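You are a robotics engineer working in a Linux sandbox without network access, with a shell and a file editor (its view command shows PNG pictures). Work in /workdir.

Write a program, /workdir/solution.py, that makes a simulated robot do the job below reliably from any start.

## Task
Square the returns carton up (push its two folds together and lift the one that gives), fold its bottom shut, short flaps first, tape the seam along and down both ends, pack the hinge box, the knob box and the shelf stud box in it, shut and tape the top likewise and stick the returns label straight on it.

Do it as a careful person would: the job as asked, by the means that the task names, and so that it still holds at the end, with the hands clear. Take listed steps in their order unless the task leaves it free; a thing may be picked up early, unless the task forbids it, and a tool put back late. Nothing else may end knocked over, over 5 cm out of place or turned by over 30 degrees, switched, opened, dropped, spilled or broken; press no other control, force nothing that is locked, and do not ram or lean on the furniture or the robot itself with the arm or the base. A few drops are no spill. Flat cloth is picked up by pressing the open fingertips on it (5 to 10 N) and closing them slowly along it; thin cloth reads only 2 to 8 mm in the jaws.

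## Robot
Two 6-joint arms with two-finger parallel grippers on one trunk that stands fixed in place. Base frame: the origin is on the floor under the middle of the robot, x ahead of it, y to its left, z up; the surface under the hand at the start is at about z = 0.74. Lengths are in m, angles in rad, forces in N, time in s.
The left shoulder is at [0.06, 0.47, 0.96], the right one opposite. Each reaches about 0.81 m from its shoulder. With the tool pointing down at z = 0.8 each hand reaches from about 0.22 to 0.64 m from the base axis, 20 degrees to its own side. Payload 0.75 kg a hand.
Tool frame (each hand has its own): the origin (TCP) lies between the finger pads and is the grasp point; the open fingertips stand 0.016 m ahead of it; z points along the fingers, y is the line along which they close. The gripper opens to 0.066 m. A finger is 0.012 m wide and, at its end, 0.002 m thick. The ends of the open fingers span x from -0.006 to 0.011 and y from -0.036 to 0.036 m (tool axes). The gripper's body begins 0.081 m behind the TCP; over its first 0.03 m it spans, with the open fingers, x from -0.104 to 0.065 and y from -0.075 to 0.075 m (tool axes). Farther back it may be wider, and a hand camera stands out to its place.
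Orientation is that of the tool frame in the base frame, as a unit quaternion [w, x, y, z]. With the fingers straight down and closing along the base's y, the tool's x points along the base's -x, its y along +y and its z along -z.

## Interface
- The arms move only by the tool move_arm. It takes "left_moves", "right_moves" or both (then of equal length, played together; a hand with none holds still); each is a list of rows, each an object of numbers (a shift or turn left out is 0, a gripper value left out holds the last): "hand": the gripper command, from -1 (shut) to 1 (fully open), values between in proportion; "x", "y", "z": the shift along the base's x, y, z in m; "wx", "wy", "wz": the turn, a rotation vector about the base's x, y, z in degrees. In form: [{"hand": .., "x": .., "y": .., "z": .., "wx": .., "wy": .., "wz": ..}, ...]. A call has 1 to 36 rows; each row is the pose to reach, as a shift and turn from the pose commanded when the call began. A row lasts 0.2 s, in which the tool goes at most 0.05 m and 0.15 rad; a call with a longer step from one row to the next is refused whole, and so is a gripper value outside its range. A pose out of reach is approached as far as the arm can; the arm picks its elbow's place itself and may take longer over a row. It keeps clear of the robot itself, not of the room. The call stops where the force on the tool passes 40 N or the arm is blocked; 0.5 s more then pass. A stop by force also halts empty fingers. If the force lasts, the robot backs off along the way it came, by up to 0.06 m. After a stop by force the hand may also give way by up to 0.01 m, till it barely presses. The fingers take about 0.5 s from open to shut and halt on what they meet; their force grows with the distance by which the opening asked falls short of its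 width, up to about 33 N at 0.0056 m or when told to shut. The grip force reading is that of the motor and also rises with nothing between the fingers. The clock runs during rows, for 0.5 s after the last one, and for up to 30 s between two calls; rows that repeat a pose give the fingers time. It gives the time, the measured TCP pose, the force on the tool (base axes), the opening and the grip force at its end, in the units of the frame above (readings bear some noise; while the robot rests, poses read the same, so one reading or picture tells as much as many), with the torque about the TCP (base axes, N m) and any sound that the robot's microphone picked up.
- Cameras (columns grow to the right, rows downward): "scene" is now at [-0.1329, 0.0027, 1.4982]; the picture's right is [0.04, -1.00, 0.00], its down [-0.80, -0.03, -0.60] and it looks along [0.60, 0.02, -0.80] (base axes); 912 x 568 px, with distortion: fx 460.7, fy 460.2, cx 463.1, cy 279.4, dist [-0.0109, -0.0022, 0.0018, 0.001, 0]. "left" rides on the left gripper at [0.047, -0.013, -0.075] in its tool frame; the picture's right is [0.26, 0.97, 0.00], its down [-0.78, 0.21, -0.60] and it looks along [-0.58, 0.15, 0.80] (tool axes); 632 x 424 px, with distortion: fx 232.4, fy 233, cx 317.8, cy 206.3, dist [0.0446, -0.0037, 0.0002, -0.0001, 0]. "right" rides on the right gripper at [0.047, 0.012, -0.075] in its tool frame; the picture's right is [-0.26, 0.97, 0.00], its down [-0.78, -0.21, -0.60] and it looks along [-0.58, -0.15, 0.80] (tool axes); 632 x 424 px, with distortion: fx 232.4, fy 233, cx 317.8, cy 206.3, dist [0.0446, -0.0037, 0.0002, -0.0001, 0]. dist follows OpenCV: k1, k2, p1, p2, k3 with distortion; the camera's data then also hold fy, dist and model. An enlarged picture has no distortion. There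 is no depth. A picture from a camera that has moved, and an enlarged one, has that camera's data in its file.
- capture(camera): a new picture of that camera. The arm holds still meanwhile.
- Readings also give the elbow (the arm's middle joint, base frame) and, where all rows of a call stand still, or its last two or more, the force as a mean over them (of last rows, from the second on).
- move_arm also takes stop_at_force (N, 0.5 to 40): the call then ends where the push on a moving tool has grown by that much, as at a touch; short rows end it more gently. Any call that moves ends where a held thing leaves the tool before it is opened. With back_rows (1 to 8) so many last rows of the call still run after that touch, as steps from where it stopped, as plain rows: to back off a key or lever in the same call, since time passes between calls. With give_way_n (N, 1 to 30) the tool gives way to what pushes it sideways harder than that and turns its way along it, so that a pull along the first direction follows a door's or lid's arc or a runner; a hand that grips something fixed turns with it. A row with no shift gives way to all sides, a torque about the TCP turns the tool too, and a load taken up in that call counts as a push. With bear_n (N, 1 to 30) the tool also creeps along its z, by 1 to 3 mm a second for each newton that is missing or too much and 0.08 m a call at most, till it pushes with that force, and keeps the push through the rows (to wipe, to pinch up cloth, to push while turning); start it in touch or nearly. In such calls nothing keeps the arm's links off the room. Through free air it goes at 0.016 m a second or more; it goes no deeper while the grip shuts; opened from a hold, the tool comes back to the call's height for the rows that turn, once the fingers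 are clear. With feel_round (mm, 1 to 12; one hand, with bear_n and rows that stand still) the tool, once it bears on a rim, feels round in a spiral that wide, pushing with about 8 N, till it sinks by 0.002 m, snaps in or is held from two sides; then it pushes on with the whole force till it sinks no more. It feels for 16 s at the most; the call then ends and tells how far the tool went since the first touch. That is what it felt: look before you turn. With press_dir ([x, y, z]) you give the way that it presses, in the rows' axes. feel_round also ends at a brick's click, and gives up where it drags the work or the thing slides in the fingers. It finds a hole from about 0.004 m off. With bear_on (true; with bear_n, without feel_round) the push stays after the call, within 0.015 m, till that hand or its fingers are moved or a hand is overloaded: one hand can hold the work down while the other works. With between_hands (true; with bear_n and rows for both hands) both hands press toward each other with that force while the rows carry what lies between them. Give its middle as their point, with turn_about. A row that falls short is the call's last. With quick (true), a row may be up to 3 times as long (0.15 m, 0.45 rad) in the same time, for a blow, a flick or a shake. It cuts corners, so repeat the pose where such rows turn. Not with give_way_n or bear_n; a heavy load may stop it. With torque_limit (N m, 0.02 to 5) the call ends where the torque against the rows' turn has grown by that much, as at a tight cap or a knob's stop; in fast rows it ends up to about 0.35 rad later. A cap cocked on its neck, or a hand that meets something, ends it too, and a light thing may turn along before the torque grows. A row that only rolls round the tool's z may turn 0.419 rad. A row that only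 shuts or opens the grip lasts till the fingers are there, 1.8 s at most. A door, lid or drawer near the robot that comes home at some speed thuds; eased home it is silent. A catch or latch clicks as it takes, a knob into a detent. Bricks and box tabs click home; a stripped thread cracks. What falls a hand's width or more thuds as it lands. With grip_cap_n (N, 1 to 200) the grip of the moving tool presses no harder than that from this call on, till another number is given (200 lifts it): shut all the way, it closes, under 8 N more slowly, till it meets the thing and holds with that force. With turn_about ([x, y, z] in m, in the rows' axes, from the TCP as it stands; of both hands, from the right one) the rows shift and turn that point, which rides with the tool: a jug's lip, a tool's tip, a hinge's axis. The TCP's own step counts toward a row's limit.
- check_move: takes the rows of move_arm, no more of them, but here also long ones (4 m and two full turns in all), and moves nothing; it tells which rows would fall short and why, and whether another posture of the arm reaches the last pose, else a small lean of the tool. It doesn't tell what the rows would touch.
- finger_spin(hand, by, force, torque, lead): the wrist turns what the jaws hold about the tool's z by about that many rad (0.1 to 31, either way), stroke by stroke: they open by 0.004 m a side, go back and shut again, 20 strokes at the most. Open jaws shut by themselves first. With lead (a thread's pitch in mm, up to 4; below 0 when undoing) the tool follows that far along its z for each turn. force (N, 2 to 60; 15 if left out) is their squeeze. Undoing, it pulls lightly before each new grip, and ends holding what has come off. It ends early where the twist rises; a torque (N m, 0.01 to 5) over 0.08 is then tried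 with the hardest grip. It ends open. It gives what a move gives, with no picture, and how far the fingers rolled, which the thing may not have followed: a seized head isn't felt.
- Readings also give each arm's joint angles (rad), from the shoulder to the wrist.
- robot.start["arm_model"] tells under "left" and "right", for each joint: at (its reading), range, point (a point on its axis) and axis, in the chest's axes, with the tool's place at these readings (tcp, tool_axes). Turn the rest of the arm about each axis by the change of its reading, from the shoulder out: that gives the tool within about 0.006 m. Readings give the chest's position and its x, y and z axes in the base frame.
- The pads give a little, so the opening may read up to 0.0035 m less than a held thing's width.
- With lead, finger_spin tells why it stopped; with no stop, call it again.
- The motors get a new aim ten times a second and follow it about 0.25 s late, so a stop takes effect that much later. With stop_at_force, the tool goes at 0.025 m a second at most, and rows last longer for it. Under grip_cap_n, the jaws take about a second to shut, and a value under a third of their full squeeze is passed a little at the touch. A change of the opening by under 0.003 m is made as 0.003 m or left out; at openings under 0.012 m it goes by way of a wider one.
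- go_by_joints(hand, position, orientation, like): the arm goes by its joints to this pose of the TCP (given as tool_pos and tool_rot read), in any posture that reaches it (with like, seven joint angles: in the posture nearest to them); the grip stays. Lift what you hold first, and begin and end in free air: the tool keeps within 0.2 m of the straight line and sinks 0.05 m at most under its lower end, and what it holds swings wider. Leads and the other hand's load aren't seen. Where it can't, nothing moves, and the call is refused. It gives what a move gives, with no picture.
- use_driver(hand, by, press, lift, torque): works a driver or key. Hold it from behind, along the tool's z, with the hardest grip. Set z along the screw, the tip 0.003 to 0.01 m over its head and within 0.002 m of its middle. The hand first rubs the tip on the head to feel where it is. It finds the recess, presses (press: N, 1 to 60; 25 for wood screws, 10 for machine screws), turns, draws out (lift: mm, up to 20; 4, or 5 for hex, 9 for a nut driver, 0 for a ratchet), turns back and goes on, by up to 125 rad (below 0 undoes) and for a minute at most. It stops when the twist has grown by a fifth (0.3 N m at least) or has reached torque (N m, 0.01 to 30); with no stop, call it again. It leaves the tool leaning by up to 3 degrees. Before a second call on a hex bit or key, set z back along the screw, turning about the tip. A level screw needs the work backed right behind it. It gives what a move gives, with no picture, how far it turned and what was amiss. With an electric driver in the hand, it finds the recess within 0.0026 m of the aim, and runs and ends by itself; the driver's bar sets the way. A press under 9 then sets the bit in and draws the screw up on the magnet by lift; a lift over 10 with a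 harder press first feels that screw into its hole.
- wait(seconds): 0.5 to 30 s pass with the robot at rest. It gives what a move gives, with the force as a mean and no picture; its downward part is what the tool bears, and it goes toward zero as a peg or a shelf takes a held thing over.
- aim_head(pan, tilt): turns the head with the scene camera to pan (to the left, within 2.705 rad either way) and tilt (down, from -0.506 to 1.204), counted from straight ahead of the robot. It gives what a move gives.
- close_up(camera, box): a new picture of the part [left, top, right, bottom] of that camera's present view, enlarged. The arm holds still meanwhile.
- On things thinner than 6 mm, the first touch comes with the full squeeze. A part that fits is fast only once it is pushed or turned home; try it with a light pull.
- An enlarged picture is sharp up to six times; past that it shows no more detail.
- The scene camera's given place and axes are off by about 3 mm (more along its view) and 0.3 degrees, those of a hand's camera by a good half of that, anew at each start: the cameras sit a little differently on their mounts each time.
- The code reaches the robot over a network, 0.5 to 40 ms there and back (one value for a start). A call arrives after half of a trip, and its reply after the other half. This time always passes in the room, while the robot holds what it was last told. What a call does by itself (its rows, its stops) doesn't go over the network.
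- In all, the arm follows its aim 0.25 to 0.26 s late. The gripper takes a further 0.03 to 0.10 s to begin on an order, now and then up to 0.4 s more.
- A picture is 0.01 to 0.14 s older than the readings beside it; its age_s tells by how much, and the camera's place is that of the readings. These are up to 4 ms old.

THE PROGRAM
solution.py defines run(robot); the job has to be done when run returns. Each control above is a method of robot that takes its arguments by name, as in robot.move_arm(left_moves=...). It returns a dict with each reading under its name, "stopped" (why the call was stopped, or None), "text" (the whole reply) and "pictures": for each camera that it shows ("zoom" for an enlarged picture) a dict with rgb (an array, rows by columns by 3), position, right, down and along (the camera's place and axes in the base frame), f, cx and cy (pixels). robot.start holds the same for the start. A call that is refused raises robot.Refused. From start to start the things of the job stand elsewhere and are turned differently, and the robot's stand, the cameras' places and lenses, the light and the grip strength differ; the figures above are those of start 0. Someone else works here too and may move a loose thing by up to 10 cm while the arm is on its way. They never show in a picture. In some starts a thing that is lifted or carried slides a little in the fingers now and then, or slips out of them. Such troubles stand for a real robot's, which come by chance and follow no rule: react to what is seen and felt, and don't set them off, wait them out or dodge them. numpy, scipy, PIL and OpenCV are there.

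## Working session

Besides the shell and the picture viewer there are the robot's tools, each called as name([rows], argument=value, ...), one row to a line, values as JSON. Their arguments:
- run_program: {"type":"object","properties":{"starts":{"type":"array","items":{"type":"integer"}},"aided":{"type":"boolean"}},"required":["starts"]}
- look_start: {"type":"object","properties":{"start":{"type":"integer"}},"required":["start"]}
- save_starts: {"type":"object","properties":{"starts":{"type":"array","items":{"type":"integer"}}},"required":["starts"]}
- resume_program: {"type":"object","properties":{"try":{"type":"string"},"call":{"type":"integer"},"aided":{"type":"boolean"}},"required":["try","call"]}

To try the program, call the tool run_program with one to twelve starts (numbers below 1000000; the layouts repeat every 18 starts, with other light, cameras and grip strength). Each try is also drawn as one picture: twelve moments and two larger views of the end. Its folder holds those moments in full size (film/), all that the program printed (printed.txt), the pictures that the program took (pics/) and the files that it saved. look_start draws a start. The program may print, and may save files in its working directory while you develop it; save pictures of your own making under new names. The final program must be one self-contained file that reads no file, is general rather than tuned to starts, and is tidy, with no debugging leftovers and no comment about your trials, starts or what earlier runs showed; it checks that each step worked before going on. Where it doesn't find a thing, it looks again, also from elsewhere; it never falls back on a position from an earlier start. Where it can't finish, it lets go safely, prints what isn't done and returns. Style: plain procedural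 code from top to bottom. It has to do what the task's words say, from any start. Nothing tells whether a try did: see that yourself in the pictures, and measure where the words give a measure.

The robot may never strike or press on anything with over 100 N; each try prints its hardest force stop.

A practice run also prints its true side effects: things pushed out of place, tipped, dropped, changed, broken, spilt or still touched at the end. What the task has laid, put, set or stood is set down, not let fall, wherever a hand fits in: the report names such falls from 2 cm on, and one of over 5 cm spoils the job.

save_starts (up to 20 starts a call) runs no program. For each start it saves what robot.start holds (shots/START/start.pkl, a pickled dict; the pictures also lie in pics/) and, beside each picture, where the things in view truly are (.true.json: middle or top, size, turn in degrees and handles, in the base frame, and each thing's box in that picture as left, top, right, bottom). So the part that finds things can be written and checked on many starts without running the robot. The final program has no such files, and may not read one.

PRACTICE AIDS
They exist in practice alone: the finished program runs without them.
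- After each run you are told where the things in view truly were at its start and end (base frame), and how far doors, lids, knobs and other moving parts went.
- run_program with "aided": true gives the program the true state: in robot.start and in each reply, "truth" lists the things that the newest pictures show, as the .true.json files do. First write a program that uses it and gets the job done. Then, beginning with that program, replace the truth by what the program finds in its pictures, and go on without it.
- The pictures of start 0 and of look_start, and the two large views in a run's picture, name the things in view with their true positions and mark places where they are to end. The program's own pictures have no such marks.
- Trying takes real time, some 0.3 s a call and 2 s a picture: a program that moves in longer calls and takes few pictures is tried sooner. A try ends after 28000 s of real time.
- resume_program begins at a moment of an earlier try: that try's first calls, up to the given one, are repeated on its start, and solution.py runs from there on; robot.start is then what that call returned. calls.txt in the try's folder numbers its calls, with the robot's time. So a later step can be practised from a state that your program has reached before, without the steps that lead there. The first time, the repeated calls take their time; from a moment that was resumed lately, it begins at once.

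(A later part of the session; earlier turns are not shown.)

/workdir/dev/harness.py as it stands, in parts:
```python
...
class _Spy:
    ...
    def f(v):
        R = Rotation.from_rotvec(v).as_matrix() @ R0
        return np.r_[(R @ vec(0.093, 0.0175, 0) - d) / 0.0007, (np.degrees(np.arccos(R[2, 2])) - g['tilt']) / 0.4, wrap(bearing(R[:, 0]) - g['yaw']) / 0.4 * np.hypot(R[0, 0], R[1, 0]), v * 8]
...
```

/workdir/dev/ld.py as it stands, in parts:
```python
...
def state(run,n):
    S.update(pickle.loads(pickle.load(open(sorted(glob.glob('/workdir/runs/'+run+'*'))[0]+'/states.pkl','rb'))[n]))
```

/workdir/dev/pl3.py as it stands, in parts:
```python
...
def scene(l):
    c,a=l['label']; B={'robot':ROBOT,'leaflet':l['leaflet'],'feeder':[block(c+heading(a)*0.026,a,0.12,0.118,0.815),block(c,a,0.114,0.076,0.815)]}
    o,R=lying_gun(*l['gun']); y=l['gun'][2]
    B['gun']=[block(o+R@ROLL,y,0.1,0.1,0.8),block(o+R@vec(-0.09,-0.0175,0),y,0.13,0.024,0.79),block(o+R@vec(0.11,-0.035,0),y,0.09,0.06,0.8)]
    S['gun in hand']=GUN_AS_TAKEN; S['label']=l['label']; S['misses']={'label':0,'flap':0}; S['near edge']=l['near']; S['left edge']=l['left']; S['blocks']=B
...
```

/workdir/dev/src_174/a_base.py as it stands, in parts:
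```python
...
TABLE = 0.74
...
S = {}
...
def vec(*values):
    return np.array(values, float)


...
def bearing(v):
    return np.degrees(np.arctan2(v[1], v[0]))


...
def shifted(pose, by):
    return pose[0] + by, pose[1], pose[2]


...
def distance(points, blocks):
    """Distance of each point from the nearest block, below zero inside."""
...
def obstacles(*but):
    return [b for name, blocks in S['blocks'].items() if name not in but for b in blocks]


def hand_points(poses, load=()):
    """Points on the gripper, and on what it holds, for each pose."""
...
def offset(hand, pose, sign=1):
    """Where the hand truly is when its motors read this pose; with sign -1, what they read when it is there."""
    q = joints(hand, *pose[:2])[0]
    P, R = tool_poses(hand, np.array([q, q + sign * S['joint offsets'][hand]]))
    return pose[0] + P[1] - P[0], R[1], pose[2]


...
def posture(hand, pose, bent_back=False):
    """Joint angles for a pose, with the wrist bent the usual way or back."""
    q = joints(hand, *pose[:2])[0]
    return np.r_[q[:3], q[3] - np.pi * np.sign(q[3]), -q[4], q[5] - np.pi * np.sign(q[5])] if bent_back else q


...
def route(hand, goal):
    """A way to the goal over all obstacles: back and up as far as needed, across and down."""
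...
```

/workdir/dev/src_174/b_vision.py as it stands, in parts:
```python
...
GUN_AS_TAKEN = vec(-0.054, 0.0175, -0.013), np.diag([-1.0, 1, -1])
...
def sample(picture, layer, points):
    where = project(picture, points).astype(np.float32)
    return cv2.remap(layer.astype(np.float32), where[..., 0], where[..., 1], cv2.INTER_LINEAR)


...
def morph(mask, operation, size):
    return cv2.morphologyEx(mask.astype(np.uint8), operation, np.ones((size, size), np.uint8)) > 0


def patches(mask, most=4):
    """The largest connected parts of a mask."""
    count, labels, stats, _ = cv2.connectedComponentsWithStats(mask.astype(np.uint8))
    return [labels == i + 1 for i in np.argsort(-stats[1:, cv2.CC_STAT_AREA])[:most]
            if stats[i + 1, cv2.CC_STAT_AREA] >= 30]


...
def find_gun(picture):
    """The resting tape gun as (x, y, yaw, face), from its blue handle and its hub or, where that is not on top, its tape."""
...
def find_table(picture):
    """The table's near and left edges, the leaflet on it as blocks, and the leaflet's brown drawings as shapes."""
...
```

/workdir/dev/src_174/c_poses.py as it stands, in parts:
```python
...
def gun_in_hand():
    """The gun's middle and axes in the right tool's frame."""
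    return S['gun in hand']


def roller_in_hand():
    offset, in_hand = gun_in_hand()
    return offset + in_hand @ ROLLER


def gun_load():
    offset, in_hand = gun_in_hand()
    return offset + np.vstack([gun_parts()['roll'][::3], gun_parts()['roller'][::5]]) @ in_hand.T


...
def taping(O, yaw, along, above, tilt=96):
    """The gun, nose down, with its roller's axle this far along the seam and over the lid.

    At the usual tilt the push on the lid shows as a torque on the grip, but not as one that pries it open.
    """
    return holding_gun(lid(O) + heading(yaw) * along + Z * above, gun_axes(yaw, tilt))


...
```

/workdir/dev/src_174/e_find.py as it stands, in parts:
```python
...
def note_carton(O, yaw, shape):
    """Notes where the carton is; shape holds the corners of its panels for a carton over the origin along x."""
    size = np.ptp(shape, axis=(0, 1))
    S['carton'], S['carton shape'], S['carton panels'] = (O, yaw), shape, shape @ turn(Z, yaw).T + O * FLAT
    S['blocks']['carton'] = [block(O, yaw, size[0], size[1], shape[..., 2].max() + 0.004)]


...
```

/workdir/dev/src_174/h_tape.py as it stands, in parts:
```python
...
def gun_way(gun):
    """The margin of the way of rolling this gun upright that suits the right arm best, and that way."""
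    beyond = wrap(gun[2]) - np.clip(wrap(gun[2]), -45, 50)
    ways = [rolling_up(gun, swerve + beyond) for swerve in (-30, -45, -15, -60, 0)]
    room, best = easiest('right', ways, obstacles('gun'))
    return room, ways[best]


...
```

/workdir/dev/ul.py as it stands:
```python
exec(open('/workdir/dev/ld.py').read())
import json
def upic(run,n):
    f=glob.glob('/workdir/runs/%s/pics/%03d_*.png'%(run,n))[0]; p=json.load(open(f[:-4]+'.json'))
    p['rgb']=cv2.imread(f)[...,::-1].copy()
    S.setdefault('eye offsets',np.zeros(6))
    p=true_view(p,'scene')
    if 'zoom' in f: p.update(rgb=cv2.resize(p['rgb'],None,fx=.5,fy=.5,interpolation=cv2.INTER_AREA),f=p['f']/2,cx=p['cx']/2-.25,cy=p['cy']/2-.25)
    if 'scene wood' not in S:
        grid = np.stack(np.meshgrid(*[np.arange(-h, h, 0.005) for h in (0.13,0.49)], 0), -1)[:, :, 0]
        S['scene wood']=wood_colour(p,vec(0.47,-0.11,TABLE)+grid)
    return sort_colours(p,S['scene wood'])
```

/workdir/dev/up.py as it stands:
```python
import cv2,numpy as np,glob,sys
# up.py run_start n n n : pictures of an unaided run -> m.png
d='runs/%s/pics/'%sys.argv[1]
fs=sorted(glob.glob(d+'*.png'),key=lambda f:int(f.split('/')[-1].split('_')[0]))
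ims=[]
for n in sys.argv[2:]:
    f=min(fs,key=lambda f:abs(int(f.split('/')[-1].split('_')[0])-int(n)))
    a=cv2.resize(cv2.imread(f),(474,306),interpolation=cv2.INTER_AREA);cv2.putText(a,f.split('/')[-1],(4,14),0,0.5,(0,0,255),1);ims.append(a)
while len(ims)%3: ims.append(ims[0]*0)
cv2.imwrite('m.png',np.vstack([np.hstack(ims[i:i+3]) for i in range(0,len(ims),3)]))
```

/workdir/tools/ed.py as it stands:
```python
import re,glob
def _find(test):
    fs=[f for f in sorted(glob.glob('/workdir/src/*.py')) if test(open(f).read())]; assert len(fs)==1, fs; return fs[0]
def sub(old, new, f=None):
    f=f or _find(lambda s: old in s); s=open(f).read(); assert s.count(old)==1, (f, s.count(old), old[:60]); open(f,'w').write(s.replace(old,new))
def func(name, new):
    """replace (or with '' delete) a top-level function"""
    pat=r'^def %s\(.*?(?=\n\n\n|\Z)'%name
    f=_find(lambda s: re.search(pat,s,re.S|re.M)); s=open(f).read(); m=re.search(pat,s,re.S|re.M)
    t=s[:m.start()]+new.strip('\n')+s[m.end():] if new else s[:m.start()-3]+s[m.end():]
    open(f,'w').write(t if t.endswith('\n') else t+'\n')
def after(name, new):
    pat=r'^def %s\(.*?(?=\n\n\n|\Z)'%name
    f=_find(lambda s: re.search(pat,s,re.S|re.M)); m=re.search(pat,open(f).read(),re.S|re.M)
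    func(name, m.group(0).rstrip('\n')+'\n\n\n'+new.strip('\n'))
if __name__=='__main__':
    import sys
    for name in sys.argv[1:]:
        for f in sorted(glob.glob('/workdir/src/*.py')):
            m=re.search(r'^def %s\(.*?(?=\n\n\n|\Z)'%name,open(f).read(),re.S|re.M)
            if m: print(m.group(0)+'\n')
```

```bash
cd /workdir && awk 'NR>=425 && NR<=528' runs/174_start135/calls.txt | awk '{printf "%s:%s:%s ", $1,$2,substr($4,1,2)}'; echo; ls runs/174_start135/pics | grep png | tail -26 | tr '\n' ' '; python3 dev/up.py 174_start135 460 470 480 500 519 561; sed -n 1,31p src/h_tape.py; sed -n 45,200p src/h_tape.py
```

```text
425:558.4:mo 426:559.1:mo 427:559.9:mo 428:560.6:mo 429:560.6:cl 430:561.6:mo 431:562.5:mo 432:563.5:mo 433:564.2:mo 434:565.1:mo 435:566.1:mo 436:567.0:mo 437:567.9:mo 438:568.9:mo 439:569.8:mo 440:570.7:mo 441:571.7:mo 442:572.6:mo 443:573.9:mo 444:575.1:mo 445:575.1:cl 446:575.2:cl 447:576.3:mo 448:577.1:mo 449:577.8:mo 450:577.8:cl 451:578.8:mo 452:579.6:mo 453:580.3:mo 454:581.0:mo 455:581.8:mo 456:582.5:mo 457:583.2:mo 458:584.0:mo 459:584.0:cl 460:585.8:mo 461:586.8:mo 462:591.6:mo 463:592.3:mo 464:593.0:mo 465:594.2:mo 466:594.9:mo 467:595.6:mo 468:596.4:mo 469:597.1:mo 470:597.8:mo 471:598.6:mo 472:599.3:mo 473:600.0:mo 474:600.9:mo 475:600.9:cl 476:601.0:cl 477:602.4:mo 478:603.1:mo 479:603.9:mo 480:604.6:mo 481:605.3:mo 482:606.0:mo 483:606.8:mo 484:607.5:mo 485:608.2:mo 486:609.0:mo 487:609.7:mo 488:610.4:mo 489:611.1:mo 490:611.9:mo 491:612.6:mo 492:613.3:mo 493:614.1:mo 494:614.8:mo 495:615.5:mo 496:616.3:mo 497:617.0:mo 498:617.7:mo 499:618.5:mo 500:619.6:mo 501:621.1:mo 502:621.9:mo 503:623.0:mo 504:624.5:mo 505:630.3:mo 506:631.1:go 507:632.6:mo 508:633.3:mo 509:639.6:mo 510:641.7:wa 511:643.4:mo 512:644.5:mo 513:646.5:mo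 514:647.4:mo 515:647.4:cl 516:647.5:ca 517:648.3:go 518:652.8:mo 519:653.9:ai 520:653.9:ca 521:655.2:ai 522:655.2:ca 523:656.8:ai 524:656.8:ca 525:658.2:ai 526:658.2:ca 527:660.2:wa 528:661.8:mo 
430_zoom.png 439_zoom.png 440_zoom.png 443_zoom.png 447_right.png 458_zoom.png 461_zoom.png 472_zoom.png 489_zoom.png 490_zoom.png 494_zoom.png 503_zoom.png 519_zoom.png 520_zoom.png 561_zoom.png 562_scene.png 566_scene.png 568_scene.png 570_scene.png 572_scene.png 578_zoom.png 580_scene.png 583_scene.png 585_scene.png 587_scene.png 589_scene.png 

# ---------------------------------------------------------------- the tape

def gun_way(gun):
    """The margin of the way of rolling this gun upright that suits the right arm best, and that way."""
    beyond = wrap(gun[2]) - np.clip(wrap(gun[2]), -45, 50)
    ways = [rolling_up(gun, swerve + beyond) for swerve in (-30, -45, -15, -60, 0)]
    room, best = easiest('right', ways, obstacles('gun'))
    return room, ways[best]


def carry_gun(poses, **options):
    require(move(right=poses, **options) and opening('right') > 0.01, 'the tape gun has slipped or caught')


def grip_gun(gun, pose):
    """Grips the handle of the lying gun in a pose, once the hand's camera has shown that the gun is still there."""
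    opened = gripping(pose, 0.6 if abs(gun[3]) == 1 else 1)
    travel(right=shifted(opened, Z * 0.07))
    found = find_gun(look('right'))
    require(not found or same_lie(found, gun, 0.02, 9), 'the tape gun has been moved')
    move(right=shifted(opened, Z * 0.032), speed=0.1)
    settle(['right'])
    require(lower('right', pose, 0.018), 'a finger has landed on the tape gun')
    if force('right')[2] > 8:
        nudge(['right'], Z * max(-lag('right')[2] - 0.002, 0), speed=0.05)
    grip(['right'], -1)
    require(0.011 < opening('right') < 0.024 * abs(gun[3]), 'the fingers have missed the handle of the tape gun')
    del S['blocks']['gun']


def tow_gun(gun):
    """Lays a gun that stands on its edge down on the free table. False if the hand has no room."""
    ways = [towing(gun, side, lean) for lean in (0, 20, -20, 40) for side in (1, -1)]
    room, best = easiest('right', ways, obstacles('gun'))
    if room < -0.005:
        return False
    grip_gun(gun, ways[best][0])
    carry_gun(ways[best][1:], speed=0.07, spin=24)
    grip(['right'], 1)
    nudge(['right'], -0.08 * aim('right')[1][:, 2])
    return True


def hang_gun(gun):
    """Lifts the gun by the end of its handle, so that it swings down, and lays it hub up. False if the hand has no room."""
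    ways = [hanging(gun, (*GUN_YARD[:2], yaw, 1), side, lean) for yaw in (15, 35, -10) for lean in (0, 20, -20) for side in (1, -1)]
    room, best = easiest('right', ways, obstacles('gun'))
    if room < -0.005:
        return False
    way = ways[best]
    grip_gun(gun, way[0])
    S['busy']['right'] = 'hanging gun'
    carry_gun(way[1:3], speed=0.1)
    S['load']['right'] = (drum(-Z * 0.17, 0.07, 0.26) @ way[2][1])
    travel(right=way[3])
    for pose in way[4:]:
        carry_gun(pose, speed=0.07)
        require(lag('right')[2] > -0.02, 'the tape gun does not lie down')
    grip(['right'], 0.6)
    S['busy']['right'], S['load']['right'] = None, ()
    nudge(['right'], Z * 0.08)
    return True


def ready_gun():
    """Finds the gun and, if it has fallen badly, lays it ready. Where somebody else has moved it, that is its place."""
    stand_clear(['right'])
    before, gun = S['tape gun'], see_gun()
    if 'gun home' not in S or not S['gun astray'] and not same_lie(before, gun, 0.02, 9):
        S['gun home'] = gun
    for _ in range(7):
        if gun[3] != 1 or not same_lie(gun, S['gun home'], 0.03, 24) and gun_way(gun)[0] < 0:
            S['gun astray'] = True
            if not (hang_gun(gun) if abs(gun[3]) == 1 else tow_gun(gun)):
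                drag_gun(gun)
            stand_clear(['right'])
            gun = see_gun()
    require(gun[3] == 1, 'the tape gun does not turn over')
    return gun


def take_gun():
    S['gun in hand'] = GUN_AS_TAKEN
    gun = ready_gun()
    way = gun_way(gun)[1]
    grip_gun(gun, way[0])
    S['busy']['right'], S['load']['right'], S['gun astray'] = 'tape gun', gun_load(), True
    carry_gun(way[1:], spin=24)


def put_gun_back():
    for again in (False, True, True):
        if again:
            take_gun()
        S['gun in hand'] = GUN_AS_TAKEN
        way = gun_way(S['gun home'])[1]
        travel(right=way[-1])
        carry_gun([shifted(pose, Z * 0.002) for pose in way[-2::-1]], speed=0.08, spin=24)
        grip(['right'], 0.4)
        S['busy']['right'], S['load']['right'] = None, ()
        nudge(['right'], Z * 0.08)
        stand_clear(['right'])
        S['gun astray'] = not same_lie(see_gun(), S['gun home'], 0.03, 20)
        if not S['gun astray']:
            return
    raise RuntimeError('the tape gun is not back in its place')
```

View /workdir/m.png

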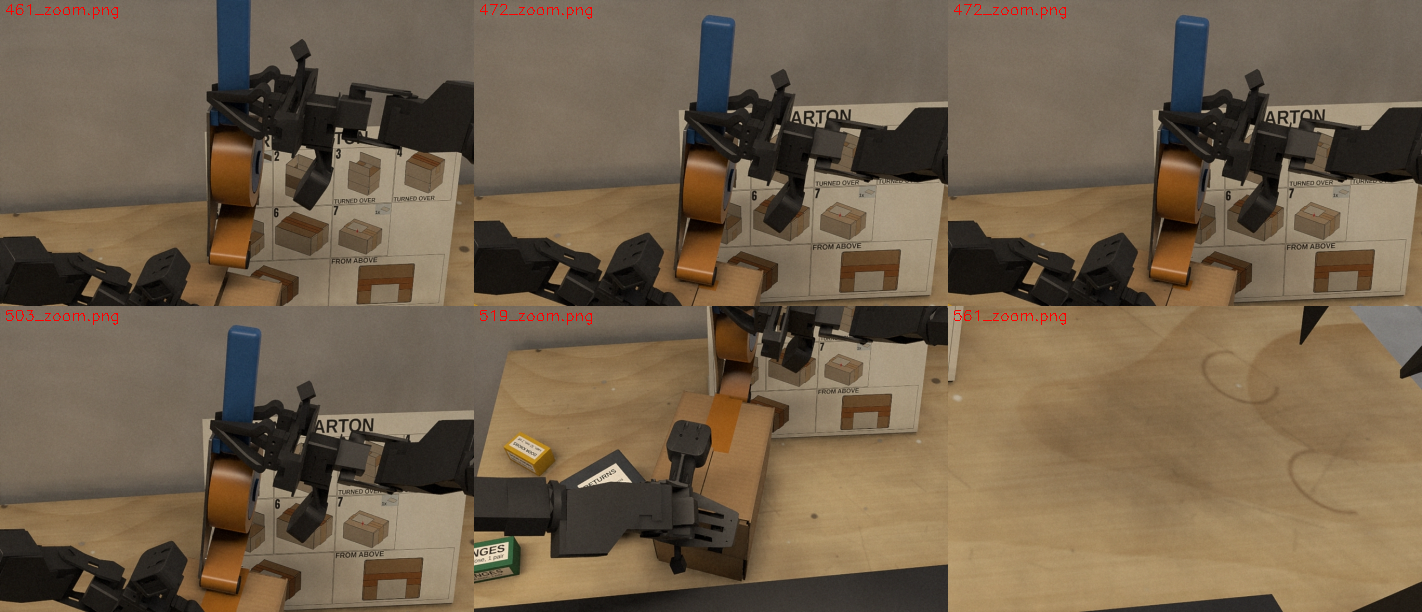

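```bash
cd /workdir && ls -d runs/1[56]*_start{9,27,45,63,81,99} 2>/dev/null; for r in 157_start99 156_start81; do grep -n "put_gun_back" -B8 runs/$r/log.txt | grep "SHORT\|STOP\|wrist\|MARK" | cut -c1-230; done; python3 tools/ed.py rolling_up taping gun_load gun_in_hand find_table; for s in 165_start117; do grep -c go_by runs/$s/calls.txt;  grep -B2 -A3 go_by runs/$s/calls.txt | head -20; done; grep -B3 -A6 go_by runs/174_start141/calls.txt | awk '{printf "%s:%s:%s ", $1,$2,substr($4,1,2)}'
```

```text
runs/150_start27
runs/150_start45
runs/150_start63
runs/151_start45
runs/152_start45
runs/154_start63
runs/156_start81
runs/157_start99
195:MARK 583 put_gun_back t=710 real=939 O[ 0.378 -0.051  0.866] y-27.0 t[-0. -0. -1.] th88.0 bb=90 fb=90 lb=92 
316:MARK 784 put_gun_back t=920 real=1260 O[ 0.351 -0.04   0.866] y155.0 t[-0. -0. -1.] th88.1 bb=90 fb=90 lb=92 
475:MARK 1178 put_gun_back t=1370 real=1977 O[ 0.349 -0.037  0.792] y-178.0 t[-0. -0.  1.] th88.0 bb=90 bt=90 fb=90 ft=90 lb=90 lt=95 rb=90 
578:MARK 1363 put_gun_back t=1568 real=2332 O[ 0.341 -0.04   0.792] y8.0 t[-0. -0.  1.] th87.9 bb=90 bt=90 fb=90 ft=90 lb=90 lt=95 rb=90 
180:MARK 528 put_gun_back t=679 real=1086 w87.5 bb=90 fb=90 lb=92 
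286:MARK 718 put_gun_back t=875 real=1398 w87.4 bb=90 fb=90 lb=92 
434:MARK 1115 put_gun_back t=1326 real=2078 O[ 0.349 -0.046  0.792] y179.0 t[-0. -0.  1.] th87.9 bb=90 bt=90 fb=90 ft=90 lb=90 lt=94 rb=90 
534:MARK 1298 put_gun_back t=1522 real=2408 O[ 0.333 -0.052  0.792] y4.0 t[-0. -0.  1.] th87.8 bb=90 bt=90 fb=90 ft=90 lb=90 lt=93 rb=90 
def rolling_up(gun, swerve):
    """From the gun on its side, the right hand rolls it upright on its nose, and lifts it."""
    middle, R = lying_gun(*gun)
    nose, upright = middle + R @ NOSE, gun_axes(swerve, 40)
    return ([holding_gun(nose + Z * 0.005 * min(share * 10, 1), part_turn(R, upright, share), NOSE)
             for share in np.linspace(0, 0.7, 8)] + [holding_gun(nose + vec(-0.05, 0, 0.08), upright, NOSE)])

def taping(O, yaw, along, above, tilt=96):
    """The gun, nose down, with its roller's axle this far along the seam and over the lid.

    At the usual tilt the push on the lid shows as a torque on the grip, but not as one that pries it open.
    """
    return holding_gun(lid(O) + heading(yaw) * along + Z * above, gun_axes(yaw, tilt))

def gun_load():
    offset, in_hand = gun_in_hand()
    return offset + np.vstack([gun_parts()['roll'][::3], gun_parts()['roller'][::5]]) @ in_hand.T

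def gun_in_hand():
    """The gun's middle and axes in the right tool's frame."""
    return S['gun in hand']

def find_table(picture):
    """The table's near and left edges, the leaflet on it as blocks, and the leaflet's brown drawings as shapes."""
    xs, ys = np.arange(0.2, 1.1, 0.005), np.arange(-0.95, 0.8, 0.005)
    grid = np.stack(np.meshgrid(xs, ys, TABLE, indexing='ij'), -1)[:, :, 0]
    wood = patches(morph(sample(picture, picture['wood'] | picture['card'], grid) > 0.5, cv2.MORPH_OPEN, 5), 1)
    if not wood:
        return None
    rows, columns = wood[0].any(1), wood[0].any(0)
    near = np.median(xs[wood[0].argmax(0)][columns])
    left = np.median(ys[::-1][wood[0][:, ::-1].argmax(1)][rows])
    paper = (sample(picture, picture['white'], grid) > 0.5) & morph(hull(wood[0]), cv2.MORPH_ERODE, 5)
    blocks, drawings = [], np.zeros((0, 4, 3))
    for sheet in patches(morph(paper, cv2.MORPH_CLOSE, 3), 1):
        sheet = hull(sheet)
        across = np.flatnonzero(sheet.any(0))
        if len(across) > 50:
            inner = across[len(across) // 4:-len(across) // 4]
            slope, x0 = np.polyfit(ys[inner], xs[sheet.argmax(0)[inner]], 1)
            foot = ys[across][xs[sheet.argmax(0)[across]] < x0 + slope * ys[across] + 0.03]
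            yaw = -np.degrees(np.arctan(slope))
            middle = vec(x0 + slope * foot.mean(), foot.mean(), 0)
            blocks = [block(middle + heading(yaw) * (0.1 + back), yaw, 0.2, np.ptp(foot) + 0.02, TABLE + top)
                      for back, top in ((0, 0.06), (0.02, 0.13), (0.045, 0.2), (0.07, 0.27))]
            drawings = (grid[sheet & (sample(picture, picture['card'], grid) > 0.5)][:, None]
                        + 0.006 * vec((1, 1, 0), (1, -1, 0), (-1, 1, 0), (-1, -1, 0)))
    return near, left, blocks, drawings

0
1061:1169.5:mo 1062:1171.5:wa 1063:1172.8:mo 1064:1173.6:go 1065:1177.1:mo 1066:1177.9:mo 1067:1184.2:mo 1068:1185.9:mo 1069:1187.1:mo 1070:1189.4:mo --:: 1105:1224.8:mo 1106:1224.9:cl 1107:1226.7:mo 1108:1227.4:go 1109:1228.4:mo 1110:1229.1:mo 1111:1229.8:mo 1112:1231.0:mo 1113:1231.7:mo 1114:1232.4:mo 
```

View /workdir/runs/174_start135/film.png

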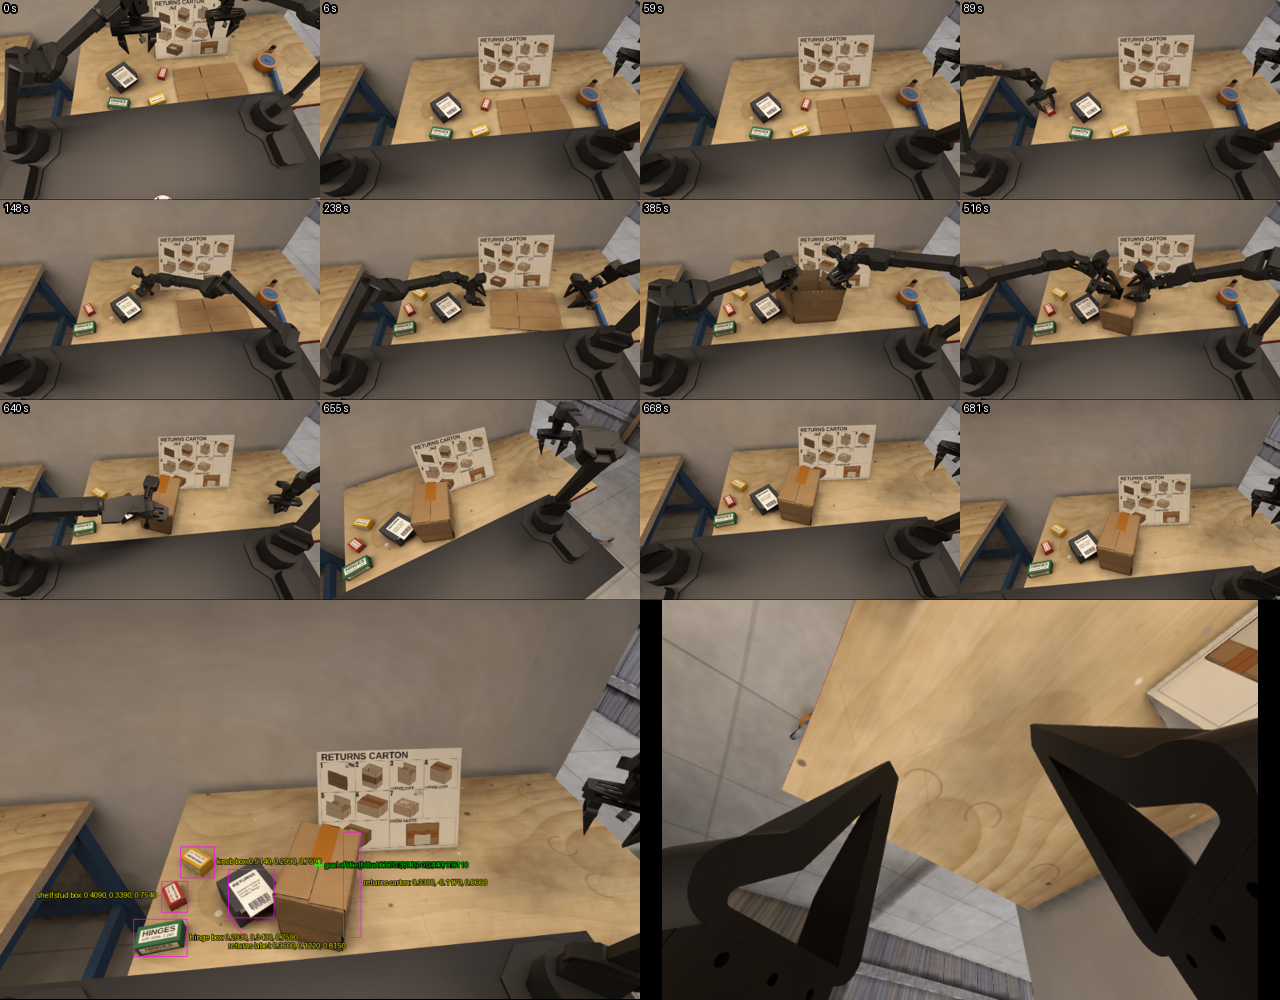

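```bash
cd /workdir && cat > /tmp/t5.py <<'P'
exec(open('dev/ld.py').read())
for d,k,C in (('157_start99',0,(vec(0.354,-0.044,0.866),-18)),('157_start84',0,None),('161_start91',0,None)):
    L=open('runs/%s/log.txt'%d).read()
    m=[int(x) for x in re.findall(r'MARK (\d+) take_gun',L)]
    state(d,m[k]); 
    if C: note_carton(*C,S['carton shape'])
    print(d,S['near edge'],S['left edge'],S['carton'],S['gun home'],S['blocks']['leaflet'][0])
    O,yaw=S['carton']; hand='right'
    S['trim'][hand]=np.zeros(3),np.eye(3); S['command'][hand]=offset(hand,taping(O,yaw,0.08,0.08,95),-1)[:2]
    S['reading'][hand+'_joint angles']=[0,0,0,0,0,1,0]
    w=route(hand,offset(hand,gun_way(S['gun home'])[1][-1],-1)); print(len(w))
    for p in w[::2]+w[-1:]: print('   ',p[0],'gun',p[0]+p[1]@gun_in_hand()[0],'roller',p[0]+p[1]@roller_in_hand(),posture(hand,p),'%.3f'%distance(hand_points([p],gun_load()),obstacles()).min())
P
python3 /tmp/t5.py; grep -H "STOP" runs/1[3-6]*/log.txt | grep -v force | sed 's/runs\///; s/\/log.txt://' | cut -c1-130 | awk '{k=$1; $1="";$3=""; c[$0]++} END {for (x in c) print c[x], x}'
```

```text
157_start99 0.22500000000000003 0.40000000000000124 (array([ 0.354, -0.044,  0.866]), -18) (np.float64(0.35595886247644826), np.float64(-0.6588961890228509), np.float64(-11.513910804143855), 1) [ 0.616 -0.278 -1.827  0.1    0.225  0.8  ]
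29
    [ 0.474 -0.074  1.229] gun [ 0.484 -0.091  1.174] roller [ 0.431 -0.073  1.035] [0.526 0.365 1.63  1.643 0.742 1.516] 0.103
    [ 0.443 -0.084  1.304] gun [ 0.455 -0.1    1.25 ] roller [ 0.402 -0.085  1.11 ] [0.526 0.291 1.405 1.418 0.799 1.825] 0.178
    [ 0.408 -0.106  1.375] gun [ 0.42  -0.123  1.321] roller [ 0.367 -0.11   1.18 ] [0.526 0.213 1.169 1.183 0.859 2.149] 0.248
    [ 0.371 -0.14   1.44 ] gun [ 0.381 -0.158  1.385] roller [ 0.328 -0.14   1.246] [0.526 0.135 0.932 0.947 0.918 2.473] 0.314
    [ 0.428 -0.173  1.384] gun [ 0.439 -0.2    1.334] roller [ 0.395 -0.203  1.19 ] [0.381 0.166 1.048 0.975 0.996 2.254] 0.246
    [ 0.473 -0.22   1.329] gun [ 0.486 -0.254  1.284] roller [ 0.449 -0.276  1.14 ] [0.232 0.196 1.166 1.004 1.076 2.031] 0.168
    [ 0.506 -0.277  1.274] gun [ 0.52  -0.316  1.234] roller [ 0.487 -0.356  1.093] [0.08  0.228 1.288 1.034 1.158 1.8  ] 0.104
    [ 0.525 -0.341  1.221] gun [ 0.54  -0.385  1.185] roller [ 0.511 -0.438  1.048] [-0.08   0.261  1.415  1.064  1.243  1.559] 0.059
    [ 0.527 -0.411  1.171] gun [ 0.544 -0.456  1.138] roller [ 0.52  -0.518  1.004] [-0.25   0.296  1.551  1.097  1.334  1.303] 0.038
    [ 0.512 -0.481  1.125] gun [ 0.532 -0.526  1.094] roller [ 0.516 -0.592  0.96 ] [-0.432  0.334  1.696  1.132  1.432  1.027] 0.059
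    [ 0.479 -0.549  1.084] gun [ 0.502 -0.593  1.055] roller [ 0.499 -0.657  0.919] [-0.632  0.375  1.856  1.171  1.54   0.725] 0.105
    [ 0.428 -0.609  1.051] gun [ 0.455 -0.654  1.024] roller [ 0.472 -0.713  0.887] [-0.856  0.421  2.034  1.214  1.659  0.389] 0.167
    [ 0.366 -0.657  1.029] gun [ 0.394 -0.703  1.007] roller [ 0.437 -0.761  0.876] [-1.094  0.471  2.225  1.26   1.787  0.028] 0.155
    [ 0.338 -0.674  0.998] gun [ 0.365 -0.722  0.98 ] roller [ 0.42  -0.782  0.854] [-1.198  0.553  2.38   1.262  1.821 -0.2  ] 0.110
    [ 0.337 -0.673  0.973] gun [ 0.365 -0.721  0.955] roller [ 0.419 -0.781  0.829] [-1.198  0.614  2.454  1.244  1.798 -0.272] 0.091
    [ 0.337 -0.673  0.973] gun [ 0.365 -0.721  0.955] roller [ 0.419 -0.781  0.829] [-1.198  0.614  2.454  1.244  1.798 -0.272] 0.091
157_start84 0.2850000000000001 0.39500000000000113 (array([ 0.433, -0.078,  0.866]), np.float64(-10.670191787999226)) (np.float64(0.49306200171461345), np.float64(-0.6669363627428391), np.float64(3.1445542956410586), 1) [ 0.789 -0.398  5.439  0.1    0.228  0.8  ]
18
    [ 0.588 -0.127  1.181] gun [ 0.599 -0.144  1.126] roller [ 0.542 -0.132  0.987] [0.3   0.724 1.592 1.57  1.03  1.605] 0.055
    [ 0.615 -0.206  1.151] gun [ 0.632 -0.227  1.1  ] roller [ 0.593 -0.224  0.955] [0.145 0.737 1.653 1.549 1.138 1.421] 0.059
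    [ 0.629 -0.288  1.124] gun [ 0.651 -0.314  1.076] roller [ 0.628 -0.319  0.927] [-0.014  0.75   1.715  1.528  1.248  1.234] 0.037
    [ 0.629 -0.373  1.098] gun [ 0.655 -0.401  1.055] roller [ 0.648 -0.416  0.905] [-0.175  0.763  1.779  1.507  1.361  1.042] 0.031
    [ 0.613 -0.456  1.075] gun [ 0.643 -0.488  1.036] roller [ 0.652 -0.51   0.888] [-0.342  0.777  1.845  1.485  1.477  0.845] 0.046
    [ 0.583 -0.537  1.056] gun [ 0.616 -0.571  1.022] roller [ 0.642 -0.599  0.876] [-0.513  0.791  1.912  1.462  1.596  0.642] 0.065
    [ 0.538 -0.611  1.04 ] gun [ 0.573 -0.647  1.011] roller [ 0.617 -0.68   0.871] [-0.691  0.805  1.982  1.438  1.719  0.432] 0.097
    [ 0.48  -0.676  1.028] gun [ 0.517 -0.714  1.005] roller [ 0.578 -0.754  0.874] [-0.874  0.82   2.055  1.413  1.847  0.214] 0.162
    [ 0.48  -0.676  0.978] gun [ 0.517 -0.714  0.955] roller [ 0.578 -0.754  0.824] [-0.874  0.909  2.169  1.383  1.828  0.098] 0.149
    [ 0.48  -0.676  0.978] gun [ 0.517 -0.714  0.955] roller [ 0.578 -0.754  0.824] [-0.874  0.909  2.169  1.383  1.828  0.098] 0.149
161_start91 0.22500000000000003 0.4950000000000012 (array([ 0.381, -0.025,  0.866]), np.float64(-11.128677162272737)) (np.float64(0.49580907127920215), np.float64(-0.5481811382145984), np.float64(14.354204689935465), 1) [ 0.731 -0.117 11.648  0.1    0.223  0.8  ]
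14
    [ 0.53  -0.062  1.164] gun [ 0.54  -0.081  1.11 ] roller [ 0.48  -0.075  0.973] [0.464 0.62  1.683 1.593 0.877 1.539] 0.039
    [ 0.562 -0.132  1.121] gun [ 0.578 -0.156  1.071] roller [ 0.536 -0.161  0.927] [0.314 0.628 1.784 1.577 0.979 1.312] 0.057
    [ 0.58  -0.208  1.081] gun [ 0.601 -0.236  1.034] roller [ 0.576 -0.253  0.887] [0.157 0.637 1.89  1.561 1.087 1.075] 0.051
    [ 0.582 -0.288  1.044] gun [ 0.608 -0.319  1.002] roller [ 0.6   -0.344  0.854] [-0.009  0.647  2.002  1.544  1.2    0.825] 0.043
    [ 0.568 -0.369  1.012] gun [ 0.598 -0.402  0.975] roller [ 0.609 -0.433  0.828] [-0.187  0.657  2.122  1.526  1.321  0.557] 0.078
    [ 0.535 -0.447  0.986] gun [ 0.57  -0.481  0.955] roller [ 0.601 -0.515  0.812] [-0.381  0.668  2.253  1.506  1.454  0.265] 0.148
    [ 0.486 -0.517  0.97 ] gun [ 0.523 -0.555  0.945] roller [ 0.579 -0.591  0.81 ] [-0.595  0.681  2.397  1.484  1.6   -0.057] 0.197
    [ 0.486 -0.517  0.97 ] gun [ 0.523 -0.555  0.945] roller [ 0.579 -0.591  0.81 ] [-0.595  0.681  2.397  1.484  1.6   -0.057] 0.197
1  STOP  stopped in row 3 (right hand): the held thing left the tool; the commanded pose is now the measured one
1  STOP  stopped in row 7 (left hand): the arm was blocked (hand on something outside); the commanded pose is now t
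1  STOP  stopped in row 7 (left hand): the held thing left the tool; the commanded pose is now the measured one
1  STOP  stopped in row 14 (right hand): the arm was blocked (hand on something outside); the commanded pose is now
2  STOP  stopped in row 3 (right hand): the arm was blocked; the commanded pose is now the measured one
1  STOP  stopped in row 10 (right hand): the held thing left the tool; the commanded pose is now the measured one
2  STOP  stopped in row 12 (right hand): the arm was blocked (hand on something outside); the commanded pose is now
3  STOP  stopped in row 2 (right hand): the arm was blocked (hand on something outside); the commanded pose is now
1  STOP  stopped in row 1 (left hand): the arm was blocked (hand on the robot's body); the commanded pose is now th
1  STOP  stopped in row 4 (right hand): the held thing left the tool; the commanded pose is now the measured one
7  STOP  stopped in row 3 (left hand): the held thing left the tool; the commanded pose is now the measured one
1  STOP  stopped in row 10 (left hand): the held thing left the tool; the commanded pose is now the measured one
1  STOP  stopped in row 6 (right hand): the held thing left the tool; the commanded pose is now the measured one
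2  STOP  stopped in row 1 (right hand): the held thing left the tool; the commanded pose is now the measured one
1  STOP  stopped in row 6 (left hand): the held thing left the tool; the commanded pose is now the measured one
1  STOP  stopped in row 2 (right hand): the arm was blocked (hand on something outside); the commanded pose is now t
5  STOP  stopped in row 1 (left hand): the held thing left the tool; the commanded pose is now the measured one
3  STOP  stopped in row 4 (left hand): the held thing left the tool; the commanded pose is now the measured one
3  STOP  stopped in row 5 (right hand): the arm was blocked; the commanded pose is now the measured one
```

```bash
cd /workdir && for f in $(grep -l "right hand): the held thing" runs/*/log.txt); do echo "== $f"; grep -B5 -A1 "right hand): the held thing" $f | cut -c1-150; done | head -90; echo; for f in $(grep -l "left hand): the held thing" runs/1[3-6]*/log.txt); do grep -B30 "left hand): the held thing" $f | grep "took\|held thing" | tail -2 | grep -o "#[0-9]*\|row [0-9]*" | tr '\n' ' '; echo -n "; "; done
```

```text
== runs/142_start30/log.txt
   shelf stud box #158 [0.375 0.259] -58 err [-1. -1.] 0.7
MARK 158 shift_box t=170 real=242 O[ 0.485 -0.338  0.746] y-109.9 t[ 0.9 -0.3 -0. ] th2.0 
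   hinge box #159 [ 0.501 -0.084] 31 err [-2. -2.] 0.4
   took hinge box [ 0. 16.  0.] #173 l[0.281 0.625 1.025] lag[0 0 5] F[ 0  0 -1] o66 r[ 0.505 -0.082  0.802] lag[ 6  7 22] F[-1  1 -2] o52
      box-tip [15.  0. 25.] 0
   STOP #174 stopped in row 1 (right hand): the held thing left the tool; the commanded pose is now the measured one
Trying again, because the hinge box has slipped
== runs/147_start30/log.txt
   knob box #118 [0.473 0.343] 31 err [-0. -1.] -0.1
MARK 118 shift_box t=119 real=137  
   shelf stud box #119 [ 0.356 -0.127] 16 err [-2. -3.] -2.1
   took shelf stud box [ 0. 16.  0.] #132 l[0.287 0.627 1.033] lag[-6 -2 -3] F[2 1 1] o66 r[ 0.361 -0.132  0.803] lag[ 6  6 13] F[-1  1 -4] o41
      box-tip [11.  1. -3.] 2
   STOP #133 stopped in row 4 (right hand): the held thing left the tool; the commanded pose is now the measured one
Trying again, because the shelf stud box has slipped
== runs/147_start46/log.txt
   gun by hand [ 0.382 -0.589] 10 err [-7. -5.] -1.1
   gripped o20.1 miss[1 1 1] lag-3 F2
    #1040 [  21 -615  -34] lag[ 4 -5 12] F[ 3 -3 -7] M0.26 o19.9 TRUE [  25. -606.  -31.] t50 sw-27 C[-1. -0.] 0
MARK 1040 take_gun t=1169 real=1355 O[ 0.368 -0.037  0.792] y-172.0 t[-0. -0.  1.] th87.4 bb=90 bt=73 fb=90 ft=83 lt=97 rb=90 rt=89 
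   carton #1041 [ 0.369 -0.036] 8.0 [] m0.87 err [1. 1.] -0.0  th87.4 bb=90 bt=73 fb=90 ft=83 lt=97 rb=90 rt=89 
   STOP #1042 stopped in row 6 (right hand): the held thing left the tool; the commanded pose is now the measured one
Trying again, because the tape gun is not in the hand
== runs/150_start39/log.txt
   gun by hand [ 0.356 -0.406] -1 err [ 1. -1.] 0.2
   gripped o19.8 miss[0 1 0] lag-11 F4
    #327 [ 232 -460 -107] lag[6 0 2] F[ 3 -1 -7] M0.46 o12.0 TRUE [ 286. -469. -147.] t43 sw5 C[-7. -4.] -1
MARK 327 take_gun t=439 real=687 O[0.369 0.012 0.866] y-21.0 t[-0. -0. -1.] th87.6 bb=79 bt=8 fb=90 lb=91 
   carton #328 [0.377 0.013] -19.8 [] m0.93 err [8. 1.] 1.2  th87.6 bb=79 fb=90 lb=91 rb=91 
   STOP #329 stopped in row 10 (right hand): the held thing left the tool; the commanded pose is now the measured one
Trying again, because the tape gun is not in the hand
== runs/156_start68/log.txt
MARK 1434 before drop test t=1632 real=2594  
   gun [ 0.39  -0.532] 11 err [2. 3.] 0.3 1
   gun by hand [ 0.388 -0.535] 12 err [-0.  0.] 0.7
   gripped o19.6 miss[-1 -2  0] lag-5 F3
MARK 1447 take_gun t=1649 real=2612  
   STOP #1452 stopped in row 3 (right hand): the held thing left the tool; the commanded pose is now the measured one
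The drop test 7 15
== runs/157_start60/log.txt
    #622 [111  -2 -35] lag[-26  14   6] F[6 0 0] M-0.79 o19.7 TRUE [126.   2. -36.] t72 sw1 C[-11.  -2.] -1
    #623 [111  -1 -36] lag[-27  12   2] F[6 0 0] M-0.77 o19.7 TRUE [126.   1. -37.] t72 sw1 C[-11.  -2.] -1
    #624 [111  -3 -41] lag[-27  13   3] F[5 0 1] M-0.80 o19.7 TRUE [127.   3. -43.] t72 sw2 C[-11.  -2.] -1
    #625 [112  -4 -46] lag[-28  14   2] F[7 0 1] M-0.79 o19.7 TRUE [126.   5. -48.] t72 sw2 C[-11.  -2.] -1
    #626 [155   2 -46] lag[ 2  9 21] F[-5 -3 -5] M0.12 o19.2 TRUE [160.  11. -49.] t76 sw2 C[-6.  1.] -1
   STOP #628 stopped in row 1 (right hand): the held thing left the tool; the commanded pose is now the measured one
Trying again, because the tape gun has slipped or caught

#929 #960 row 3 ; #802 row 3 ; #701 #703 row 1 ; #908 #945 row 3 ; #747 #749 row 1 ; #918 #954 row 3 ; #1405 row 7 ; #144 #145 row 4 ; #130 #133 row 1 ; #1038 #1052 row 3 ; #979 #981 row 10 ; #73 #101 row 3 ; #73 #74 row 4 ; #823 #825 row 4 ; #73 #74 row 6 ; 
```

```bash
cd /workdir && cat > /tmp/t6.py <<'P'
exec(open('dev/ul.py').read())
seen=set()
for d in sorted(glob.glob('runs/16[5]_*')+glob.glob('runs/17[04]_*')):
    run=d[5:]; lay=int(run.split('start')[1])%18
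    if lay in seen: continue
    seen.add(lay); S.clear(); S['blocks']={}
    ns=sorted(int(f.split('/')[-1].split('_')[0]) for f in glob.glob(d+'/pics/*scene.png'))
    picture=upic(run,ns[1])
    xs, ys = np.arange(0.2, 1.1, 0.005), np.arange(-1.1, 0.8, 0.005)
    grid = np.stack(np.meshgrid(xs, ys, TABLE, indexing='ij'), -1)[:, :, 0]
    wood = patches(morph(sample(picture, picture['wood'] | picture['card'], grid) > 0.5, cv2.MORPH_OPEN, 5), 1)[0]
    rows=wood.any(1); left = np.median(ys[::-1][wood[:, ::-1].argmax(1)][rows]); right=ys[wood.argmax(1)][rows]
    S['near edge'], S['left edge'], S['blocks']['leaflet'], S['drawings']=find_table(picture)
    g=find_gun(picture); S['gun in hand']=GUN_AS_TAKEN
    room,way=gun_way(g); p=way[-1]
    print(lay,'near %.2f left %.2f right %.2f %.2f'%(S['near edge'],left,np.median(right),np.percentile(right,20)),'gun',vec(*g[:3]),'roller',p[0]+p[1]@roller_in_hand(),'swerve %.0f room %.3f'%(bearing((p[1]@gun_in_hand()[1])[:,0]),room), 'leaf',S['blocks']['leaflet'][0][:2]-(0.1,0))
P
python3 /tmp/t6.py; grep -n "GUN_YARD =\|^NOSE\|^ROLLER" src/*.py
```

```text
0 near 0.23 left 0.49 right -0.89 -0.89 gun [ 0.495 -0.541  7.688] roller [ 0.585 -0.61   0.828] swerve -30 room 0.020 leaf [ 0.704 -0.184]
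1 near 0.22 left 0.49 right -0.90 -0.90 gun [ 0.498 -0.549 14.969] roller [ 0.591 -0.599  0.828] swerve -30 room 0.020 leaf [ 0.625 -0.117]
2 near 0.29 left 0.54 right -0.84 -0.84 gun [ 0.496 -0.449  5.361] roller [ 0.584 -0.524  0.828] swerve -30 room 0.020 leaf [ 0.718 -0.203]
3 near 0.22 left 0.60 right -0.79 -0.79 gun [ 0.352 -0.4   -0.119] roller [ 0.442 -0.49   0.828] swerve -15 room 0.020 leaf [ 0.608 -0.027]
4 near 0.29 left 0.50 right -0.91 -0.91 gun [ 0.527 -0.52   4.463] roller [ 0.614 -0.597  0.828] swerve -30 room 0.020 leaf [ 0.754 -0.275]
src/b_vision.py:21:ROLLER, ROLL, GUN_GRIP = vec(0.1415, -0.0505, 0), vec(0.036, 0.0085, 0), vec(-0.054, -0.0175, 0)
src/b_vision.py:25:NOSE = ROLLER + vec(0, -0.01, -GUN_HALF)
src/b_vision.py:29:GUN_YARD = vec(0.47, -0.5, 0)Traceback (most recent call last):
  File "/tmp/t6.py", line 16, in <module>
    print(lay,'near %.2f left %.2f right %.2f %.2f'%(S['near edge'],left,np.median(right),np.percentile(right,20)),'gun',vec(*g[:3]),'roller',p[0]+p[1]@roller_in_hand(),'swerve %.0f room %.3f'%(bearing((p[1]@gun_in_hand()[1])[:,0]),room), 'leaf',S['blocks']['leaflet'][0][:2]-(0.1,0))
                                                                                                                                                                                                                                                      ~~~~~~~~~~~~~~~~~~~~~~^^^
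IndexError: list index out of range
```

```bash
cd /workdir && cat > /tmp/t5.py <<'P'
exec(open('dev/ld.py').read())
runs={}
for d in sorted(glob.glob('runs/1[56]*_start*')):
    try: L=open(d+'/log.txt').read()
    except Exception: continue
    if 'get_bearings' in L and len(re.findall(r'MARK (\d+) take_gun',L))>=4: runs[int(d.split('start')[1])%18]=d[5:]
_ru=rolling_up
for lay,d in sorted(runs.items()):
  L=open('runs/%s/log.txt'%d).read()
  m=[int(x) for x in re.findall(r'MARK (\d+) take_gun',L)]
  out=[]
  for dy in eval(sys.argv[1]):
    def rolling_up(gun,swerve):
        w=_ru(gun,swerve); return w[:-1]+[shifted(w[-1],vec(*dy,0))]
    for k in (0,3):
        state(d,m[k]); S['gun in hand']=GUN_AS_TAKEN
        O,yaw=S['carton']; hand='right'; room,way=gun_way(S['gun home'])
        S['reading'][hand+'_joint angles']=[0,0,0,0,0,1,0]; S['trim'][hand]=np.zeros(3),np.eye(3)
        if k==0: out.append('| room %2.0f sw%3.0f'%(room*1000,bearing((way[-1][1]@gun_in_hand()[1])[:,0])))
        for a,b in ((taping(O,yaw,0.08,0.08,95),way[-1]),(way[-1],taping(O,yaw,0.07,0.055))):
            S['command'][hand]=offset(hand,a,-1)[:2]
            w=route(hand,offset(hand,b,-1)); out.append('%2d z%.2f c%2.0f'%(len(w),max(p[0][2] for p in w),1000*distance(hand_points(w,gun_load()),obstacles()).min()))
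  print('%2d'%lay,' '.join(out))
P
python3 /tmp/t5.py "((0,0),(0,0.1))"
```

```text
 0 | room 20 sw-30 14 z1.17 c49 16 z1.22 c47 13 z1.11 c57 13 z1.09 c33 | room 20 sw-30 11 z1.17 c43 14 z1.22 c47 11 z1.10 c51 13 z1.14 c45
 1 | room 20 sw-30 14 z1.16 c35 17 z1.21 c40 13 z1.10 c44 15 z1.13 c38 | room 20 sw-30 13 z1.17 c35 14 z1.21 c32 11 z1.09 c40 13 z1.13 c38
 2 | room 20 sw-30 13 z1.17 c39 15 z1.21 c41 13 z1.10 c43 15 z1.14 c40 | room 20 sw-30 12 z1.17 c39 13 z1.21 c33 11 z1.09 c40 13 z1.14 c40
 3 | room 20 sw-15 14 z1.17 c41 17 z1.22 c42 17 z1.11 c42 16 z1.14 c34 | room 20 sw-15 13 z1.17 c37 15 z1.22 c36 13 z1.11 c33 15 z1.15 c40
 4 | room 20 sw-30 14 z1.18 c41 16 z1.22 c44 14 z1.11 c31 14 z1.10 c30 | room 20 sw-30 12 z1.17 c46 14 z1.22 c47 12 z1.11 c55 11 z1.10 c32
 5 | room 20 sw-30 15 z1.16 c29 17 z1.20 c28 17 z1.14 c31 19 z1.14 c28 | room 20 sw-30 12 z1.16 c29 16 z1.25 c28 13 z1.09 c32 16 z1.18 c28
 6 | room 20 sw-30 12 z1.17 c34 14 z1.22 c41 12 z1.10 c45 14 z1.14 c44 | room 20 sw-30 11 z1.17 c34 14 z1.27 c45 10 z1.09 c34 12 z1.14 c37
 7 | room 20 sw-30 17 z1.18 c51 19 z1.22 c48 18 z1.11 c61 18 z1.10 c38 | room 20 sw-30 15 z1.18 c48 17 z1.22 c48 15 z1.11 c58 15 z1.10 c34
 8 | room 20 sw-30 17 z1.19 c36 17 z1.17 c34 18 z1.12 c31 18 z1.11 c30 | room 20 sw-30 14 z1.18 c31 14 z1.17 c31 14 z1.11 c29 14 z1.10 c29
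 9 | room 20 sw-45 29 z1.44 c40 28 z1.41 c37 30 z1.37 c66 30 z1.34 c39 | room 20 sw-30 28 z1.44 c32 24 z1.33 c37 26 z1.29 c42 27 z1.34 c39
10 | room 20 sw-30 15 z1.17 c46 17 z1.22 c47 15 z1.11 c33 14 z1.09 c30 | room 20 sw-30 13 z1.17 c42 15 z1.22 c47 12 z1.10 c50 15 z1.14 c45
11 | room 20 sw-30 14 z1.17 c40 16 z1.22 c42 13 z1.10 c39 13 z1.09 c28 | room 20 sw-30 12 z1.17 c36 14 z1.22 c45 10 z1.10 c46 13 z1.14 c44
12 | room 20 sw-30 18 z1.18 c31 18 z1.21 c43 15 z1.11 c46 15 z1.09 c35 | room 20 sw-30 14 z1.17 c38 17 z1.22 c40 13 z1.10 c53 13 z1.09 c29
13 | room 20 sw-30 15 z1.17 c45 17 z1.22 c42 15 z1.11 c35 15 z1.09 c31 | room 20 sw-30 13 z1.17 c40 15 z1.22 c42 13 z1.10 c50 15 z1.14 c43
14 | room 20 sw-30 15 z1.17 c39 17 z1.21 c41 14 z1.10 c44 16 z1.14 c41 | room 20 sw-30 14 z1.17 c35 15 z1.21 c35 11 z1.10 c41 14 z1.14 c41
15 | room 20 sw-30 14 z1.16 c33 16 z1.21 c35 14 z1.10 c42 17 z1.14 c36 | room 20 sw-30 13 z1.16 c34 14 z1.21 c31 12 z1.09 c38 14 z1.14 c36
16 | room 20 sw-30 14 z1.18 c50 16 z1.22 c52 12 z1.11 c57 12 z1.10 c35 | room 20 sw-15 12 z1.17 c44 15 z1.22 c51 11 z1.11 c55 11 z1.10 c32
17 | room 20 sw-30 13 z1.17 c41 15 z1.22 c44 15 z1.11 c43 15 z1.15 c31 | room 20 sw-30 11 z1.17 c36 13 z1.22 c42 11 z1.10 c44 13 z1.15 c45
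```

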